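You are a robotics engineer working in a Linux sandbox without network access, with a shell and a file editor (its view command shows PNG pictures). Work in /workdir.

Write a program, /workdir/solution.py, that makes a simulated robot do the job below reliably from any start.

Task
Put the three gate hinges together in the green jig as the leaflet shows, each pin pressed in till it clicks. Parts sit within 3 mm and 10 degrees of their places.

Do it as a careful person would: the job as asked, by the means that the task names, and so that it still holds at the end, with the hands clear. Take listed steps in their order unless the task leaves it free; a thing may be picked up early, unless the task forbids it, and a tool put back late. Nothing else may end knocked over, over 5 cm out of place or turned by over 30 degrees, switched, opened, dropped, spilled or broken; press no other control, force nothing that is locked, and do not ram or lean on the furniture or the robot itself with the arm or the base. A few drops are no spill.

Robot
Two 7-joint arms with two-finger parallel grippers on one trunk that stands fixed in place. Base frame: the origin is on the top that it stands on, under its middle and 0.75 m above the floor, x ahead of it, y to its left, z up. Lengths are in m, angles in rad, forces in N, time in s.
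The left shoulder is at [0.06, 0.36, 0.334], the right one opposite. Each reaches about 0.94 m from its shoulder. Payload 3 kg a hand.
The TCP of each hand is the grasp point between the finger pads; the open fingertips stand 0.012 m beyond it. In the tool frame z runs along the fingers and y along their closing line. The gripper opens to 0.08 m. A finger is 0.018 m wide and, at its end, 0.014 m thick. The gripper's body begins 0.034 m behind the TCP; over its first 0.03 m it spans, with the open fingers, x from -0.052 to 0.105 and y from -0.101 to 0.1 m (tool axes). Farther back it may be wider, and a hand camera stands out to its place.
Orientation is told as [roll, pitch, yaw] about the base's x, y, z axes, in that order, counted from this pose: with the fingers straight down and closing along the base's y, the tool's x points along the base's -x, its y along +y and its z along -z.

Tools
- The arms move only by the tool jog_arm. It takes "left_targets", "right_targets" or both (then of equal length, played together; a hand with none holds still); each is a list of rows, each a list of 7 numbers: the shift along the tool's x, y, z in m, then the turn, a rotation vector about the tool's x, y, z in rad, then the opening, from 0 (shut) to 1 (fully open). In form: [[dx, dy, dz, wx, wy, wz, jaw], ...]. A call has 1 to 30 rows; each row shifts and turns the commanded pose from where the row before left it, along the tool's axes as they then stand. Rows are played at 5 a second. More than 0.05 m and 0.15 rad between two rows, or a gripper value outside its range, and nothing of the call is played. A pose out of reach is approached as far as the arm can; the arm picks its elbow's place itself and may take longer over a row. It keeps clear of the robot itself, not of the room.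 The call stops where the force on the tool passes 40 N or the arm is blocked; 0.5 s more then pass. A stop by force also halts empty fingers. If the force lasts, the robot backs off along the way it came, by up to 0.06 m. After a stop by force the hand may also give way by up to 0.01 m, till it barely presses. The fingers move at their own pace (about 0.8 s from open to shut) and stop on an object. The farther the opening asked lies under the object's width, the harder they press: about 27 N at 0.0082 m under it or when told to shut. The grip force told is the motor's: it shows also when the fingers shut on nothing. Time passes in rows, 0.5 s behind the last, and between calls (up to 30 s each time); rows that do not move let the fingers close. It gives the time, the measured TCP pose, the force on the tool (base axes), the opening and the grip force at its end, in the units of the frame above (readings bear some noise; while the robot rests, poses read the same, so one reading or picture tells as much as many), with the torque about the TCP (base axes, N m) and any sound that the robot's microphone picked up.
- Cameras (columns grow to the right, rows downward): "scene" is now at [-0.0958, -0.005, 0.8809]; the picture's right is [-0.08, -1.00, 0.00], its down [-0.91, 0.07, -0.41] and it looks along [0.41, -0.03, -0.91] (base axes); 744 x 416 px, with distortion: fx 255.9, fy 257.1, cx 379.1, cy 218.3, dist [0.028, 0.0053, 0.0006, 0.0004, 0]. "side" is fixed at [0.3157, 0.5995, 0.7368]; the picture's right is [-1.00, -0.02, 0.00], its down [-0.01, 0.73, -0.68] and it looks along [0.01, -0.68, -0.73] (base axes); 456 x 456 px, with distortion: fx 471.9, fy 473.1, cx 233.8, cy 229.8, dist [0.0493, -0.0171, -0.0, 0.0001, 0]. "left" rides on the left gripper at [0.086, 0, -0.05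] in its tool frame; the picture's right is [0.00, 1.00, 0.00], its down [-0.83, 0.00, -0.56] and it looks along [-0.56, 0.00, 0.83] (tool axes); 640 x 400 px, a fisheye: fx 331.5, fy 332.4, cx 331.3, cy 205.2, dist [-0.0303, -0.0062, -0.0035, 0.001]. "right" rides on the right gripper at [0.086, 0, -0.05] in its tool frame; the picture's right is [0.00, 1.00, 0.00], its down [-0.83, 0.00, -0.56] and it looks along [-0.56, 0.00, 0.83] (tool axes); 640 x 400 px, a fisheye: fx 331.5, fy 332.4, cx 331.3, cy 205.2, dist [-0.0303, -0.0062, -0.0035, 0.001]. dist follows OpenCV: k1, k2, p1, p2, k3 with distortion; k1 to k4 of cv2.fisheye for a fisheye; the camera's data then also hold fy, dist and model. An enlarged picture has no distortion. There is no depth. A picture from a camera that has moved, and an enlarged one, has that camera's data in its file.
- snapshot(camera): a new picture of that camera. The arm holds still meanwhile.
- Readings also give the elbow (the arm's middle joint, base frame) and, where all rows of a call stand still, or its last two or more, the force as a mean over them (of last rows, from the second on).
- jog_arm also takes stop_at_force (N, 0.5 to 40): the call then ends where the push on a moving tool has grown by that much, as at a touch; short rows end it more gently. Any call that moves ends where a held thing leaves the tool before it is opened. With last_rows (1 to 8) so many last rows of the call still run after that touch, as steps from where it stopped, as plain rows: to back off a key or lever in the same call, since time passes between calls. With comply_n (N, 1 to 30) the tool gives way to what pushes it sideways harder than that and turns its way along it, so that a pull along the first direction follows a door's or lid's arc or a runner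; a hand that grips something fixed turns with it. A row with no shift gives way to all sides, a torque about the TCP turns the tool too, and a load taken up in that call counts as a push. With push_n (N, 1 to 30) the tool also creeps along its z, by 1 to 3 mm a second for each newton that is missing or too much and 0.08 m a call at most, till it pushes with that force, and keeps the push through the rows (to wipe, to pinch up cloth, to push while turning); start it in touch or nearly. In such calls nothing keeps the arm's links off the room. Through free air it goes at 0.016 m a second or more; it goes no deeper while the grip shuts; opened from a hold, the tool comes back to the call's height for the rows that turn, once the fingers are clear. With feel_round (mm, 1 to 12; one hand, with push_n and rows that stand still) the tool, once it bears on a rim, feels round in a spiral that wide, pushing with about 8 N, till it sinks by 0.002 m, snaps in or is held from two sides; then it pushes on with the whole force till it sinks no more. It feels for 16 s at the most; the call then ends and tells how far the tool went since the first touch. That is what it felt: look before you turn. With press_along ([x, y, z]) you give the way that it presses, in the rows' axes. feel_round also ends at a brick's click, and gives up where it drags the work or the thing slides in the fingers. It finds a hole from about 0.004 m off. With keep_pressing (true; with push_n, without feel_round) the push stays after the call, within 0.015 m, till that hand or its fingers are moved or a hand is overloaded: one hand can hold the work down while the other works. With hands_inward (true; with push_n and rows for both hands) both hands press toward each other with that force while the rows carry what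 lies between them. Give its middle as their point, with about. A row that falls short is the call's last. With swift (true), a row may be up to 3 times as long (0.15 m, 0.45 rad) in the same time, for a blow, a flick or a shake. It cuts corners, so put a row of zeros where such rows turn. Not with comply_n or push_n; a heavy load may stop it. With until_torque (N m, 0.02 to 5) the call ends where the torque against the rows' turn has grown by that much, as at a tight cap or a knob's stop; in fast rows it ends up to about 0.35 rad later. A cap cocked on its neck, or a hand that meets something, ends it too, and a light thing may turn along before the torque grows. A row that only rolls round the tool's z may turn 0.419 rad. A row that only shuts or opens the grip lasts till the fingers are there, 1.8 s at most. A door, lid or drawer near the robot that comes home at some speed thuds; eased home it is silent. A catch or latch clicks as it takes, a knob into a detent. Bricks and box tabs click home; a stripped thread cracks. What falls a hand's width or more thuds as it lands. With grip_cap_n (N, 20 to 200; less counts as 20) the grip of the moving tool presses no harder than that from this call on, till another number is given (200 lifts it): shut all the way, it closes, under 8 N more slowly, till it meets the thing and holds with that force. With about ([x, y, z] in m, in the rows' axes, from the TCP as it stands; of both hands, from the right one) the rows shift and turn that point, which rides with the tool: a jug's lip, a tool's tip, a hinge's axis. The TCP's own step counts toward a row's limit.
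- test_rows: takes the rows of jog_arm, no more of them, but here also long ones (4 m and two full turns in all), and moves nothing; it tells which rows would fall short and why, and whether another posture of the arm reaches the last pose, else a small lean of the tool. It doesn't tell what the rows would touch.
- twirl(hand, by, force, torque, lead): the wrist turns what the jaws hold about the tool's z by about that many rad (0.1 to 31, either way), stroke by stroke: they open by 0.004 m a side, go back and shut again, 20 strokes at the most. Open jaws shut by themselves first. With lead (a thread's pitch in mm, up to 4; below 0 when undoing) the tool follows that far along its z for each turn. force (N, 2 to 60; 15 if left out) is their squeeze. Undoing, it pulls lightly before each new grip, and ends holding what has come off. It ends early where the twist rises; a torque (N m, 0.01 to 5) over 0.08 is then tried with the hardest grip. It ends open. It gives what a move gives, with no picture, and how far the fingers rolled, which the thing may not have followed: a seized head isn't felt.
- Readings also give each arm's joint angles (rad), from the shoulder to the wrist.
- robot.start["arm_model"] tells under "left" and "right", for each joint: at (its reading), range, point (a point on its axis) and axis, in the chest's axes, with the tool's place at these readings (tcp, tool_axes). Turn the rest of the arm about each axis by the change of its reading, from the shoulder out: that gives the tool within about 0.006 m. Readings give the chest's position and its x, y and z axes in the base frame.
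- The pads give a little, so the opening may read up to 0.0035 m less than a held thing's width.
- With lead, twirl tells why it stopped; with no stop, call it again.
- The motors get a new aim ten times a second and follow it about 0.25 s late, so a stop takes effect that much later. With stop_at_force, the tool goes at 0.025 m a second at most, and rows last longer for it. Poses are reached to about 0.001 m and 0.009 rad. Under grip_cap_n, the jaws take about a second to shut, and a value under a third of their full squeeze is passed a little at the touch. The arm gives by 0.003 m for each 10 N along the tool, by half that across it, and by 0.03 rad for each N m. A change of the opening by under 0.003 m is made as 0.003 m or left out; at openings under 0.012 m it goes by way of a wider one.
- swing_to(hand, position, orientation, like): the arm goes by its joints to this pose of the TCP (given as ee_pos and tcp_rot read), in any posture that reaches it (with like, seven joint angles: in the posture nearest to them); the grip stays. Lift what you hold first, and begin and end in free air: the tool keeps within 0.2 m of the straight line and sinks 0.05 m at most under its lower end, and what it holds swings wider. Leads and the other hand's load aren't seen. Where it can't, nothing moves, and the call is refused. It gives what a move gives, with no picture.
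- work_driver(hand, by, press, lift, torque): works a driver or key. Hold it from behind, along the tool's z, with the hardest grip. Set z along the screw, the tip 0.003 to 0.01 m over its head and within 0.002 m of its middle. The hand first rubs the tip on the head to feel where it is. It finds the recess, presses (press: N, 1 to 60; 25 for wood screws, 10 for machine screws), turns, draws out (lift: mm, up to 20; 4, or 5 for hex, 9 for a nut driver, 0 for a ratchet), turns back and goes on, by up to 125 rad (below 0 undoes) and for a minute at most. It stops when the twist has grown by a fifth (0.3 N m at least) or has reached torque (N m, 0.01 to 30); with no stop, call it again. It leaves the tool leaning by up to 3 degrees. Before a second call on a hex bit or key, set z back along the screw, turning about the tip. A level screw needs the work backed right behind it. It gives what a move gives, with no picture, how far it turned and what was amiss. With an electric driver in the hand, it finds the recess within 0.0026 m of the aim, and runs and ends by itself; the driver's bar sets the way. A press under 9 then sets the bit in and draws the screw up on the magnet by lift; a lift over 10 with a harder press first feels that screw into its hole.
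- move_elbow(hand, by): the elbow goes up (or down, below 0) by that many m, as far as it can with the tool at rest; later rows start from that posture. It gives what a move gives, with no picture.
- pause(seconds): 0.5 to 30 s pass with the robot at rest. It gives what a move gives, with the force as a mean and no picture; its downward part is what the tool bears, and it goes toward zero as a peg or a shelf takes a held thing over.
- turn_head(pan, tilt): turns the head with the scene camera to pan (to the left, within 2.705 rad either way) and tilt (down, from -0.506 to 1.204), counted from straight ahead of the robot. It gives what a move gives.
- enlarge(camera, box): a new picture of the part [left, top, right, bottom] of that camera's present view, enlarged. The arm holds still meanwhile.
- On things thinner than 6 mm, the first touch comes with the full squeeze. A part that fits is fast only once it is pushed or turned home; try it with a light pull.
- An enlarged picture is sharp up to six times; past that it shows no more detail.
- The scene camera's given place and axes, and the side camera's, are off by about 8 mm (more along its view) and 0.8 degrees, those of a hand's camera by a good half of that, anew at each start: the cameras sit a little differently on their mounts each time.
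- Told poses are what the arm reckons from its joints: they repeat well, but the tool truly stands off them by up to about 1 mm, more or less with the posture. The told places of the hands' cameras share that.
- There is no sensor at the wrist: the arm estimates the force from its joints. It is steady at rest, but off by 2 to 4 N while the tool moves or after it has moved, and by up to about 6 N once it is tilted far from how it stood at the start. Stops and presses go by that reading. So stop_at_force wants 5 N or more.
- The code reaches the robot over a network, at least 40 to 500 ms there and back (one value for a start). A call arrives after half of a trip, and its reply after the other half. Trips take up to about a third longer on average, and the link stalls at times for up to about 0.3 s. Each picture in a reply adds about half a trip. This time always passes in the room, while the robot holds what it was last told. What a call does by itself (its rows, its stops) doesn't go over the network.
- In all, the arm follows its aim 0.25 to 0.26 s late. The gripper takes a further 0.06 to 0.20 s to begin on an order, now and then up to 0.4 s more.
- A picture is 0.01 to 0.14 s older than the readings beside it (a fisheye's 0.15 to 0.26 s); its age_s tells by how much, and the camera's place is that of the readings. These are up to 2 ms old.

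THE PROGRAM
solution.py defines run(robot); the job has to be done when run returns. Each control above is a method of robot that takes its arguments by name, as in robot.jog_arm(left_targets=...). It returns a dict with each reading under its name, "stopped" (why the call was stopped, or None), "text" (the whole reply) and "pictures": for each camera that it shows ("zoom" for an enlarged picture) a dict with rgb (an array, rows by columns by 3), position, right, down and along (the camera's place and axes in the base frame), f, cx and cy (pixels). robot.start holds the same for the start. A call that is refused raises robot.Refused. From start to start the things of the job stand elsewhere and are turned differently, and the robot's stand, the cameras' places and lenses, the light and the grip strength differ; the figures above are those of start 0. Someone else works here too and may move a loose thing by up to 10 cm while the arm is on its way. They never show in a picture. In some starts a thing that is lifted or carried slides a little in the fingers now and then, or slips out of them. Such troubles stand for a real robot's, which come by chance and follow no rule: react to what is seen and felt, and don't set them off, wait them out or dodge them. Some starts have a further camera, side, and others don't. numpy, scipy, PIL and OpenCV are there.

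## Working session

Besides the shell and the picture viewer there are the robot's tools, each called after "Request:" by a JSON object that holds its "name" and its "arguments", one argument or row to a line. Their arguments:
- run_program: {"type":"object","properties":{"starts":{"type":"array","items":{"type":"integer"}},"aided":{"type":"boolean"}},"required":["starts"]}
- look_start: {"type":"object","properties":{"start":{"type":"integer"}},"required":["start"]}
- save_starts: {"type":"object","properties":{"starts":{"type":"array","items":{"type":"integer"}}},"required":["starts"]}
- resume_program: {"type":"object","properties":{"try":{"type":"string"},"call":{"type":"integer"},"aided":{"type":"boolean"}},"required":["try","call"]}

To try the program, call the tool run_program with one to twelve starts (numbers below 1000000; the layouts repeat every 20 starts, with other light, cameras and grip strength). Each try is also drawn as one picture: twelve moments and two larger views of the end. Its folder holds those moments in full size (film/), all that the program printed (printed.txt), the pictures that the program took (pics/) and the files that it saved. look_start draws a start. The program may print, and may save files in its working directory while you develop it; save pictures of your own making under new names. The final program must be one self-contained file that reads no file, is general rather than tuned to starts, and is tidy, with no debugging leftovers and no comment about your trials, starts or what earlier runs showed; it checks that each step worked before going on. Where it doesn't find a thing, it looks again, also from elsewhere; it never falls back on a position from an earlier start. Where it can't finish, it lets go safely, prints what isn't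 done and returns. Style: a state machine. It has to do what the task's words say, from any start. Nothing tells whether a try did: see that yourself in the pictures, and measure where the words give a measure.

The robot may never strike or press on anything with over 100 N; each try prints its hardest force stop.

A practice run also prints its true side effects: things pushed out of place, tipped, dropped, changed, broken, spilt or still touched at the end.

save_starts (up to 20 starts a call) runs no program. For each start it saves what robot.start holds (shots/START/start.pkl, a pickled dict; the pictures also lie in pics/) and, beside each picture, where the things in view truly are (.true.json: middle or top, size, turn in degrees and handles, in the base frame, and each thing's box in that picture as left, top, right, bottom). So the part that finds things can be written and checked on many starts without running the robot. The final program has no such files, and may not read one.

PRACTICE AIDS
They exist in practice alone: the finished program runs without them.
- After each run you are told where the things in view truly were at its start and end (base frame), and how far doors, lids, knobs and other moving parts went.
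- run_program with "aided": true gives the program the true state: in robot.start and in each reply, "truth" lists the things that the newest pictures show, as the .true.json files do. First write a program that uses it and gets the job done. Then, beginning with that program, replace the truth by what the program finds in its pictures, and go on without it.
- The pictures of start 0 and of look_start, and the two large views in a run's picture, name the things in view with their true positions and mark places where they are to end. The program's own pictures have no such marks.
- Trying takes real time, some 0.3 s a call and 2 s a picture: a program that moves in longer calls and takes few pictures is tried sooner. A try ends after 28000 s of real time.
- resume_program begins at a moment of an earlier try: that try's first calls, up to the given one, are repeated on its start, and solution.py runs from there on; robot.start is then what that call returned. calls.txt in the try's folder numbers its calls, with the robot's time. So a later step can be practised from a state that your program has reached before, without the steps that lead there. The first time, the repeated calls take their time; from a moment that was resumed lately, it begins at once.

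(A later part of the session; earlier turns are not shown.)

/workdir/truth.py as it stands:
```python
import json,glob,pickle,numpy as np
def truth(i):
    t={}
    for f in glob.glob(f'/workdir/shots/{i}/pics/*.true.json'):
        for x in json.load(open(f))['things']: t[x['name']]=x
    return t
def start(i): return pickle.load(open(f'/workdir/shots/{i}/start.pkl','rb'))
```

```bash
cd /workdir && cat drop2.py drops.py t75.py harness.py harness2.py ed.py; ls runs/027_start1 | head -30
```

```text
KEEP_RGB=False
def fling(self,rng):
    """let the held part fall somewhere on its way to the seat"""
    rig,part,hand=self.rig,self.part,self.hand
    tool=rig.tool(hand); to=shifted(self.bench.jig@part.seat@inverse(self.held),(part.depth+LOOK_GAP)*UP)
    d=to[:3,3]-tool[:3,3]; s=rng.uniform(.1,.95); v=rng.uniform(.01,.04)
    T=shifted(tool,d*s-2*v*unit(d)+rng.normal(size=3)*(.02,.01,0)); T[2,3]=max(T[2,3],tool[2,3])+rng.uniform(0,.03)
    for up in (0,.03,.06,.09):
        try:
            tools=[pose(T[:3,3]+up*UP,about_z(a)@T[:3,:3]) for a in rng.uniform(-1,1,6)]
            sp=Space(hand,rig.joints(OTHER[hand]),self.bench.boxes(),np.r_[finger_balls(.04),self.pilot.load[hand]],1.)
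            ch=[c for c in self.pilot.stances(hand,tools,opening=.04)[:20] if sp.slack(glide(hand,c.joints,shifted(c.tool,4*v*unit(d)))[0]).min()>0.002]
            self.pilot.take_up(ch)
            rig.aim[hand]=self.grip.width+.014
            rig.play(hand,rig.rows(hand,[shifted(rig.tool(hand),4*v*unit(d))],v*1.01)); break
        except Trouble as e: print(e)
    rig.set_opening(hand,self.grip.width+.014)
    print('# DROP',part.name,'s %.2f v %.2f'%(s,v*5),rig.tool(hand)[:3,3],'call',self.rig.robot.n)
def _pack(v):
    d=dict(v.__dict__); d['image']=cv2.imencode('.jpg',v.image,[cv2.IMWRITE_JPEG_QUALITY,98,cv2.IMWRITE_JPEG_SAMPLING_FACTOR,cv2.IMWRITE_JPEG_SAMPLING_FACTOR_444])[1]; return d
_carry=Job.carry
def _drop(self):
    rig,part,hand,bench=self.rig,self.part,self.hand,self.bench
    rng=np.random.default_rng(int(rig.reading['time_s']*10))
    below=[p for p in bench.parts[:bench.parts.index(part)] if p.size==part.size]
    if all(p.seated for p in below) and part.kind!='upper leaf' and rng.uniform()<.6: return _carry(self)
    fling(self,rng)
    place=rig.tool(hand)[:3,3]; self.forget_load(); part.frame=None; part.seated=False; part.dropped=True
    self.back_off(); n0=self.rig.robot.n; scans=[]
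    for aside,heading in ((0.1,0.3),(0,0),(-0.1,-0.3)):
        try: h=self.scout.hover(HANDS,(max(place[0],.22),place[1]+aside),.3,heading)
        except Trouble: continue
        scans.append([_pack(v) for v in [self.eyes.whole(h)]+self.eyes.tiles(h)])
    rig.call('snapshot',camera='scene'); now={}
    for n,k,r in self.rig.robot.log[n0:]:
        for y in r.get('truth',[]): now[y['name']]=y
    _pickle.dump(dict(index=bench.parts.index(part),place=place,scans=scans,now=now,call=n0,mount=self.eyes.mount,joints={h:rig.joints(h) for h in HANDS},
        jig=bench.jig,leaflet=bench.leaflet,pin_block=bench.pin_block,parts=[(p.frame,p.home,p.seated) for p in bench.parts]),open('drop%02d.pkl'%bench.parts.index(part),'wb'))
    return State.NEXT_PART
Job.carry=_drop
def _next(self):
    self.bench.surveyed=True
    for part in self.bench.parts:
        if not hasattr(part,'dropped') and part.tries<1 and part.frame is not None and not part.seated:
            self.part=part; self.insertions=0
            if part.kind=='washer' and not self.slid and self.bench.room_for_washers()<FOOT_ROOM: return State.SLIDE_BOARD
            part.tries+=1; return State.APPROACH
    return State.PARK
Job.next_part=_next
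from dev import *
exec(compile(open('/workdir/src/j_scout.py').read(),'j_scout','exec'))
def unpack(d):
    v=View.__new__(View); v.__dict__.update(d); v.image=cv2.imdecode(d['image'],1); return v
def files(pat='027_*'): return sorted(glob.glob(f'/workdir/runs/{pat}/drop*.pkl'))
def case(f,pics=True):
    d=pickle.load(open(f,'rb')); b=Bench(); b.jig,b.leaflet,b.surveyed=d['jig'],d['leaflet'],True
    for p,(fr,h,s) in zip(b.parts,d['parts']): p.frame,p.home,p.seated=fr,h,s
    d['bench'],d['part']=b,b.parts[d['index']]; d['name']=f.split('start')[1].replace('/drop',':')[:-4]
    if pics: d['scans']=[[unpack(v) for v in s] for s in d['scans']]
    d['true']=d['now'].get(tname(d['part'])); return d
def centre(part,frame): return apply(frame,((part.reach-part.radius)/2 if part.reach else 0,0,part.height/2))
def tname(p): return SIZES[p.size]+' '+TNAME[p.kind]
def zoomed(scan,place,half=.085):
    """a virtual enlarged view, stitched from the tiles"""
    w=scan[0]; C=w.camera; z=unit(place-C[:3,3]); x=unit(np.cross(C[:3,1],z)); R=np.c_[x,np.cross(z,x),z]
    v=View.__new__(View); v.__dict__.update(w.__dict__); v.mount=inverse(w.tool)@pose(C[:3,3],R); v.fisheye=None
    f=320*np.linalg.norm(place-C[:3,3])/half; v.focal=np.array([f,f]); v.centre=np.array([319.5,319.5]); v.size=np.array([640,640])
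    X,Y=np.meshgrid((np.arange(640)-319.5)/f,(np.arange(640)-319.5)/f); P=apply(v.camera,.3*np.stack([X,Y,1+0*X],-1)); im=np.zeros((640,640,3),np.uint8)
    for t in scan:
        px=t.pixels(apply(inverse(t.camera),P)); ok=t.holds(px,1); im[ok]=sample(t.image,px)[ok]
    v.image=im; return v
from drops import *
import sys
cv2.setNumThreads(1)
k=int(sys.argv[1]); only=sys.argv[2:]
for f in files()[k::2]:
    d=case(f,False); p=d['part']; x=d['true']; b=d['bench']
    if x is None or d['name']=='9:04' or only and d['name'] not in only: continue
    d=case(f); rng=np.random.default_rng(1); place=np.r_[x['centre'][:2]+rng.uniform(-.02,.02,2),.02]
    views=[zoomed(s,place) for s in d['scans']]; t0=time.time()
    fits=fallen(b,p,views,place); err=lambda fr:np.linalg.norm(centre(p,fr)-x['centre'])*1e3
    good=[e for e in fits if err(e[1])<3.5][:1]; bad=[e for e in fits if err(e[1])>=3.5][:1]; far=[e for e in fits if err(e[1])>=25][:1]
    print(d['name'],p.name,'t%d %.0fs'%(x['tilt'],time.time()-t0),' | '.join(' '.join('%.2f/%.2f/%.2f:%.0f'%(e[0],e[2],e[3],err(e[1])) for e in g) for g in (good,bad,far)),'' if good and good[0] is fits[0] else '<<<<',flush=True)


import pickle as _pickle, time as _time
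np.set_printoptions(precision=4, suppress=True, linewidth=200)
class _Spy:
    def __init__(s, robot):
        s._r = robot; s.start = robot.start; s.Refused = robot.Refused; s.log = [('start', {}, robot.start)]; s.n = 0
    def __getattr__(s, name):
        f = getattr(s._r, name)
        def g(**k):
            t = _time.time(); s.n += 1
            try: r = f(**k)
            except s.Refused as e:
                print('  [%d] %s REFUSED %s' % (s.n, name, e), {a: np.round(b, 3).tolist() for a, b in k.items() if a in ('like', 'position')}); s.log.append((name, k, {'refused': str(e), 'pictures': {}})); raise
            rr = dict(r); rr['pictures'] = {c: {a: (b if a != 'rgb' else cv2.imencode('.png', b)[1]) for a, b in p.items() if a != 'rgb' or KEEP_RGB} for c, p in r.get('pictures', {}).items()}
            s.log.append((name, k, rr))
            if 'left_ee_pos' in r:
                h = s.h = k.get('hand') or ('left' if 'left_targets' in k else 'right' if 'right_targets' in k else s.__dict__.get('h', 'right'))
                opts = {a: b for a, b in k.items() if 'targets' not in a and a not in ('hand', 'position', 'orientation', 'like', 'press_along')}
                extra = [l.split('; the commanded pose')[0] for l in r['text'].split('\n') if not l.startswith(('left_', 'right_', 'chest', 'head', 'time_s', 'stops so far')) and 'joints allow' not in l]
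                dq = ' dq %.2f' % np.abs(np.array(k['like']) - r[h + '_joint angles']).max() if 'like' in k else ''
                if VERBOSE or extra or r['stopped']:
                    print('  [%d] %.0fs %s %s %s p%s r%s F%s w%s%s %s' % (s.n, r['time_s'], name, h[0], opts or '', r[h + '_ee_pos'], r[h + '_tcp_rot'], r[h + '_force'], r[h + '_gripper_width'], dq, ' | '.join(extra)))
            return r
        return g
_run = run
def run(robot):
    spy = _Spy(robot); t = _time.time()
    try: _run(spy)
    finally:
        _pickle.dump(spy.log, open('log.pkl', 'wb')); print('real time %.0f s' % (_time.time() - t)); print(' ' * 2500)


# ---- development spy (not part of the final program)
KEEP_RGB=True; VERBOSE=True
def mm(d): return '[%s | %s]'%(' '.join('%.1f'%(v*1000) for v in d[:3]),' '.join('%.1f'%np.degrees(v) for v in d[3:]))
import sys as _sys
_locate=locate
def locate(views,shape,frame,*a,**k):
    f,q=_locate(views,shape,frame,*a,**k); who=_sys._getframe(1).f_code.co_name
    if who not in('see_held','see_in_jig'): print('#',who,mm(difference(frame,f)),'q %.2f'%q)
    else: _Q.append(q)
    return f,q
_Q=[]
_sh=Job.see_held
def _see_held(self):
    b=self.held; _Q.clear()
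    try: _sh(self)
    finally: print('# see_held',mm(difference(b,self.held)),'q %.2f'%max(_Q+[0]),len(_Q))
Job.see_held=_see_held
def _traced(name):
    f=getattr(Job,name)
    def g(self):
        if name=='approach': print('=====',self.part.name,np.round(self.part.frame[:3,3],4),'%.0f'%np.degrees(yaw_of(self.part.frame)))
        elif name!='next_part': print('--',name)
        return f(self)
    setattr(Job,name,g)
for _s in State:
    if _s is not State.DONE: _traced(_s.name.lower())
_cg=Job.choose_grip
def _choose(self):
    c=_cg(self); print('# grip',self.grip_name,'cost %.2f slack %.0f'%(self.grip.cost+c[0].cost,c[0].slack*1e3)); return c
Job.choose_grip=_choose
_so=share_out
def share_out(parts,found):
    r=_so(parts,found)
    for p,fits in zip(parts,found): print('# found',p.name,*(('%.2f'%r[p][0],np.round(r[p][1][:3,3],4),'%.0f'%np.degrees(yaw_of(r[p][1]))) if p in r else ()),np.round(sorted(-q for q,_ in fits)[:4],2)*-1)
    return r
_nt=Bench.note
def _note(self,p,f):
    _nt(self,p,f); print("# note",p.name,None if f is None else mm(difference(self.jig@p.seat,f)),p.seated,np.round(_Q[-len(p.hang_heights()):],2))
Bench.note=_note
_lo=Job.lower
def _lower(self,*a):
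    r=_lo(self,*a); print('# miss',mm(difference(self.goal,self.rig.tool(self.hand))),r); return r
Job.lower=_lower
_cal=Scout.calibrate
def _calibrate(self,h):
    _cal(self,h); d=inverse(self.eyes.told[h])@self.eyes.mount[h]; d=difference(np.eye(4),d)
    print('# mount',h,'[%s | %s]'%(' '.join('%.3f'%(v*1000) for v in d[:3]),' '.join('%.3f'%np.degrees(v) for v in d[3:])),'jig',self.bench.jig[:3,3],np.degrees(yaw_of(self.bench.jig)))
Scout.calibrate=_calibrate
def sub(f,a,b,n=1):
    f='/workdir/src/'+f if '/' not in f and f[1]=='_' else f
    s=open(f).read(); assert s.count(a)>=1,(f,a); assert n==0 or s.count(a)==1,('many',f,a); open(f,'w').write(s.replace(a,b))
def between(f,a,b,new):
    f='/workdir/src/'+f if '/' not in f and f[1]=='_' else f
    s=open(f).read(); i=s.index(a); j=s.index(b,i) if b else len(s); open(f,'w').write(s[:i]+new+s[j:])
calls.txt
drop01.pkl
drop04.pkl
drop05.pkl
drop07.pkl
drop09.pkl
drop10.pkl
drop11.pkl
film
film.png
log.pkl
pics
printed.txt
solution.py
```

```bash
cd /workdir && cat offsim.py dev.py ends.py; cp -r src src_v5a
```

```text
# offline: kinematic run through the whole job, for the planner alone
import glob,sys,time,os
SRC=os.environ.get('SRC','src')
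for f in sorted(glob.glob(f'/workdir/{SRC}/[a-k]_*.py')): exec(compile(open(f).read(),f,'exec'))
exec(open('/workdir/devlib.py').read())
from truth import truth,start
def jac(hand,q):
    frames=link_frames(hand,q); axes=frames[:,1:8,:3,2]
    return np.concatenate([np.cross(axes,frames[:,8:,:3,3]-frames[:,1:8,:3,3]),axes],2)
sig=lambda h,q: np.linalg.svd(jac(h,q),compute_uv=False)[:,-1]
class KRig(Rig):
    def __init__(s,st): s.q={h:np.array(st[h+'_joint angles']) for h in HANDS}; s.aim={h:.08 for h in HANDS}; s.sw=[]
    def joints(s,h): return s.q[h].copy()
    def tool(s,h): return link_frames(h,s.q[h])[0,8]
    def opening(s,h): return s.aim[h]
    def call(s,*a,**k): pass
    def reaches(s,*a): return True
    def set_opening(s,h,o): s.aim[h]=o
    def swing(s,h,q):
        w=np.linspace(s.q[h],q,25); s.sw.append((np.abs(q-s.q[h]).max(),sig(h,w).min(),((w[:,3]>2.8)&(w[:,4]<-1.05)&(w[:,5]>.42)).any())); s.q[h]=np.array(q); return 0.
    def jog(s,h,*goals,**k):
        for g in goals: s.q[h]=glide(h,s.q[h],g)[0,-1]
import pickle
_route=Space.route; HARD=[]
def route(self,a,b,**k):
    t=time.process_time(); w=_route(self,a,b,**k); t=time.process_time()-t
    if os.environ.get('HARD') and (w is None or len(w)>1):
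        HARD.append((n,self.__dict__,a,b,w,t)); pickle.dump(HARD,open(os.environ['HARD'],'wb'))
    return w
Space.route=route
for n in map(int,sys.argv[1:]):
    t=truth(n); job=Job.__new__(Job); B=job.bench=Bench(); rig=job.rig=KRig(start(n)); job.pilot=Pilot(rig,B); job.held=None
    B.jig=true_jig(t); B.leaflet=true_leaflet(t); B.pin_block=true_block(t); B.surveyed=True; out=[]; t0=time.process_time()
    u=B.pin_block[:3,1]
    if u[0]<0: B.pin_block=B.pin_block@standing(0,0,0,np.pi)
    for h in HANDS: rig.q[h]=REST_POSTURES[0].copy()
    for p in B.parts: p.frame=p.home=true_part(t,p)
    for p in B.parts:
        job.part=p; tag='%s%d'%(p.kind[0],p.size)
        if p.name=='small washer' and B.room_for_washers()<FOOT_ROOM:
            job.lower=lambda *a: (rig.jog(job.hand,job.goal),True)[1]
            try: job.slide_board(); out.append('slide:'+job.hand[0])
            except Trouble as e: out.append('SLIDE '+str(e))
        for k in range(4):
          try:
            c=job.choose_grip(); h=job.hand; rig.aim[h]=job.grip.width+FINGER_PLAY
            st=job.pilot.take_up(c); rig.jog(h,st.tool); job.held=inverse(st.tool)@p.frame; home=p.frame; p.frame=None
            rig.aim[h]=job.grip.width; rig.jog(h,shifted(st.tool,LIFT*UP)); job.pilot.load[h]=p.balls(job.held)
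            seat=B.jig@p.seat
            f=job.bring_over([seat@standing(0,0,0,y) for y in ([0] if p.reach else np.arange(18)*np.pi/9)],p.depth+LOOK_GAP,B.stack(p.size))
            job.forget_load()
            if c[0].slack<.006 or job.grip.cost>.9: out.append('%s:%s%d s%.0f'%(tag,job.hand[0],job.grip_name[1],c[0].slack*1e3))
            break
          except Trouble as e:
            out.append('%s:!%s'%(tag,str(e)[:28])); p.bad_grips.add(job.grip_name); p.frame=p.home; job.forget_load()
        p.seated=True; p.frame=B.jig@p.seat
    S=np.array(rig.sw,float)
    print(n,'%.0fs swings %d len %.0f sing %d famA %d'%(time.process_time()-t0,len(S),S[:,0].sum(),(S[:,1]<.03).sum(),S[:,2].sum()),*out,flush=True)
import glob,pickle,time
for f in sorted(glob.glob('/workdir/src/[a-i]_*.py')): exec(compile(open(f).read(),f,'exec'))
exec(open('/workdir/devlib.py').read())
from truth import truth,start
np.set_printoptions(precision=3,suppress=True,linewidth=200)
def load(run):
    """list of (index, hand, View) of a logged run"""
    L=pickle.load(open(f'/workdir/runs/{run}/log.pkl','rb'))
    class R: start=L[0][2]
    rig=Rig(R); told={h:inverse(rig.tool(h))@camera_pose(R.start['pictures'][h]) for h in HANDS}; out=[]
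    for i,(n,k,r) in enumerate(L[1:],1):
        if 'left_ee_pos' in r: rig.reading=r
        if k.get('camera') in HANDS:
            h=k['camera']; p=dict(list(r['pictures'].values())[0]); p['rgb']=p['rgb'] if p['rgb'].ndim==3 else cv2.imdecode(p['rgb'],1); v=View(p,told[h],told[h],rig.opening(h)); v.hand=h; v.i=i; out.append(v)
    return out,told,L
def draw(view,items,screens=(),up=1):
    im=np.clip(view.image,0,255).astype(np.uint8).copy()
    if up!=1: im=cv2.resize(im,None,fx=up,fy=up,interpolation=cv2.INTER_CUBIC)
    for shape,frame in items:
        t=Trace(view,shape,frame,screens); loc=inverse(view.camera)@frame
        gap,clear=t.offsets(loc,.2*MM); ok=clear*np.exp(-.5*(gap/max(.6,.15*MM*t.scale))**2)
        for p,o in zip(t.pixels(loc),ok): cv2.circle(im,tuple(int(v*16) for v in (p+.5)*up-.5),20,(0,255,255) if o>.4 else (255,0,0),-1,cv2.LINE_AA,4)
    return im
def sheet(ims,cols,size=480,out='/workdir/pics/z.png'):
    rows=(len(ims)+cols-1)//cols; W=np.zeros((rows*size,cols*size,3),np.uint8)
    for j,im in enumerate(ims):
        k=size/max(im.shape[:2]); im=cv2.resize(im,None,fx=k,fy=k,interpolation=cv2.INTER_AREA)[:size,:size]
        W[j//cols*size:j//cols*size+im.shape[0],j%cols*size:j%cols*size+im.shape[1]]=im
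    cv2.imwrite(out,W[...,::-1])
def parts_of(hand,q,other):
    fr=link_frames(hand,q); P=ball_places(fr,BALL_LINK,BALLS); r=BALLS[:,3]; a,b=SELF_PAIRS
    d=np.linalg.norm(P[:,a]-P[:,b],axis=2)-r[a]-r[b]; k=np.unravel_index(d.argmin(),d.shape)
    out='self %.0f (%d-%d @%d)'%(d.min()*1e3,BALL_LINK[a[k[1]]],BALL_LINK[b[k[1]]],k[0])
    O=ball_places(link_frames(OTHER[hand],other),BALL_LINK,BALLS)[0]; d=np.linalg.norm(P[:,:,None]-O,axis=3)-r[:,None]-r; k=np.unravel_index(d.argmin(),d.shape)
    out+=' arms %.0f (%d-%d @%d)'%(d.min()*1e3,BALL_LINK[k[1]],BALL_LINK[k[2]],k[0])
    for j,bx in enumerate(FIXTURES):
        g=np.array([box_gaps(P[:,BALL_LINK==l],r[BALL_LINK==l],[bx]) for l in range(1,9)]); k=np.unravel_index(g.argmin(),g.shape); k=(k[0]+1,k[1]); out+=' fix%d %.0f (%d @%d)'%(j,g.min()*1e3,k[0],k[1])
    out+=' joint %.2f'%joint_room(np.atleast_2d(q)).min()+' low %.0f'%(1e3*(P[:,MOVING,2]-r[MOVING]).min())
    return out
import re
def loadcal(run):
    V,told,L=load(run); txt=open(f'/workdir/runs/{run}/printed.txt').read(); M={}
    for h in HANDS:
        m=re.search(r'# mount %s \[([^\]]*)\]'%h,txt); d=np.array([float(x) for x in m.group(1).replace('|',' ').split()])
        M[h]=told[h]@nudged(np.eye(4),np.r_[d[:3]*MM,np.radians(d[3:])])
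    for v in V: v.told=v.mount; v.mount=M[v.hand]
    t={}
    for n,k,r in L[:60]:
        for x in r.get('truth',[]): t.setdefault(x['name'],x)
    return V,t,L
"""judge pasted-free: summary per run from printed.txt"""
import sys,re,glob
for d in sys.argv[1:]:
    t=open(d+'/printed.txt').read(); out=[]
    part=''
    for l in t.split('\n'):
        if l.startswith('====='): part=' '.join(l.split('[')[0].split()[1:]).replace(' leaf','')
        m=re.match(r'# see_held \[([^\]]*)\] q ([\d.]+)',l)
        if m:
            v=[float(x) for x in m.group(1).replace('|',' ').split()]
            if max(map(abs,v[:3]))>2.2 or max(map(abs,v[3:]))>3 or float(m.group(2))<.4: out.append(f'{part} held[{m.group(1)}] q{m.group(2)}')
        elif re.match(r'[a-z_]+: |The |Not in|All three|Traceback|\w+Error',l): out.append(l[:110])
        elif re.match(r'-- (tamp|search|set_down|let_go|slide)',l) or l.startswith('!!'): out.append(l[3:])
        elif l.startswith('# miss') and 'False' in l: out.append(part+l[1:])
        elif 'passed its limit' in l: out.append(part+' '+re.search(r'at \d+ N',l).group(0))
    n=t.count('-- find_parts')
    print(d[5:],f'find x{n}' if n>1 else '','; '.join(out)[:int(__import__('os').environ.get('W',900))])
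```

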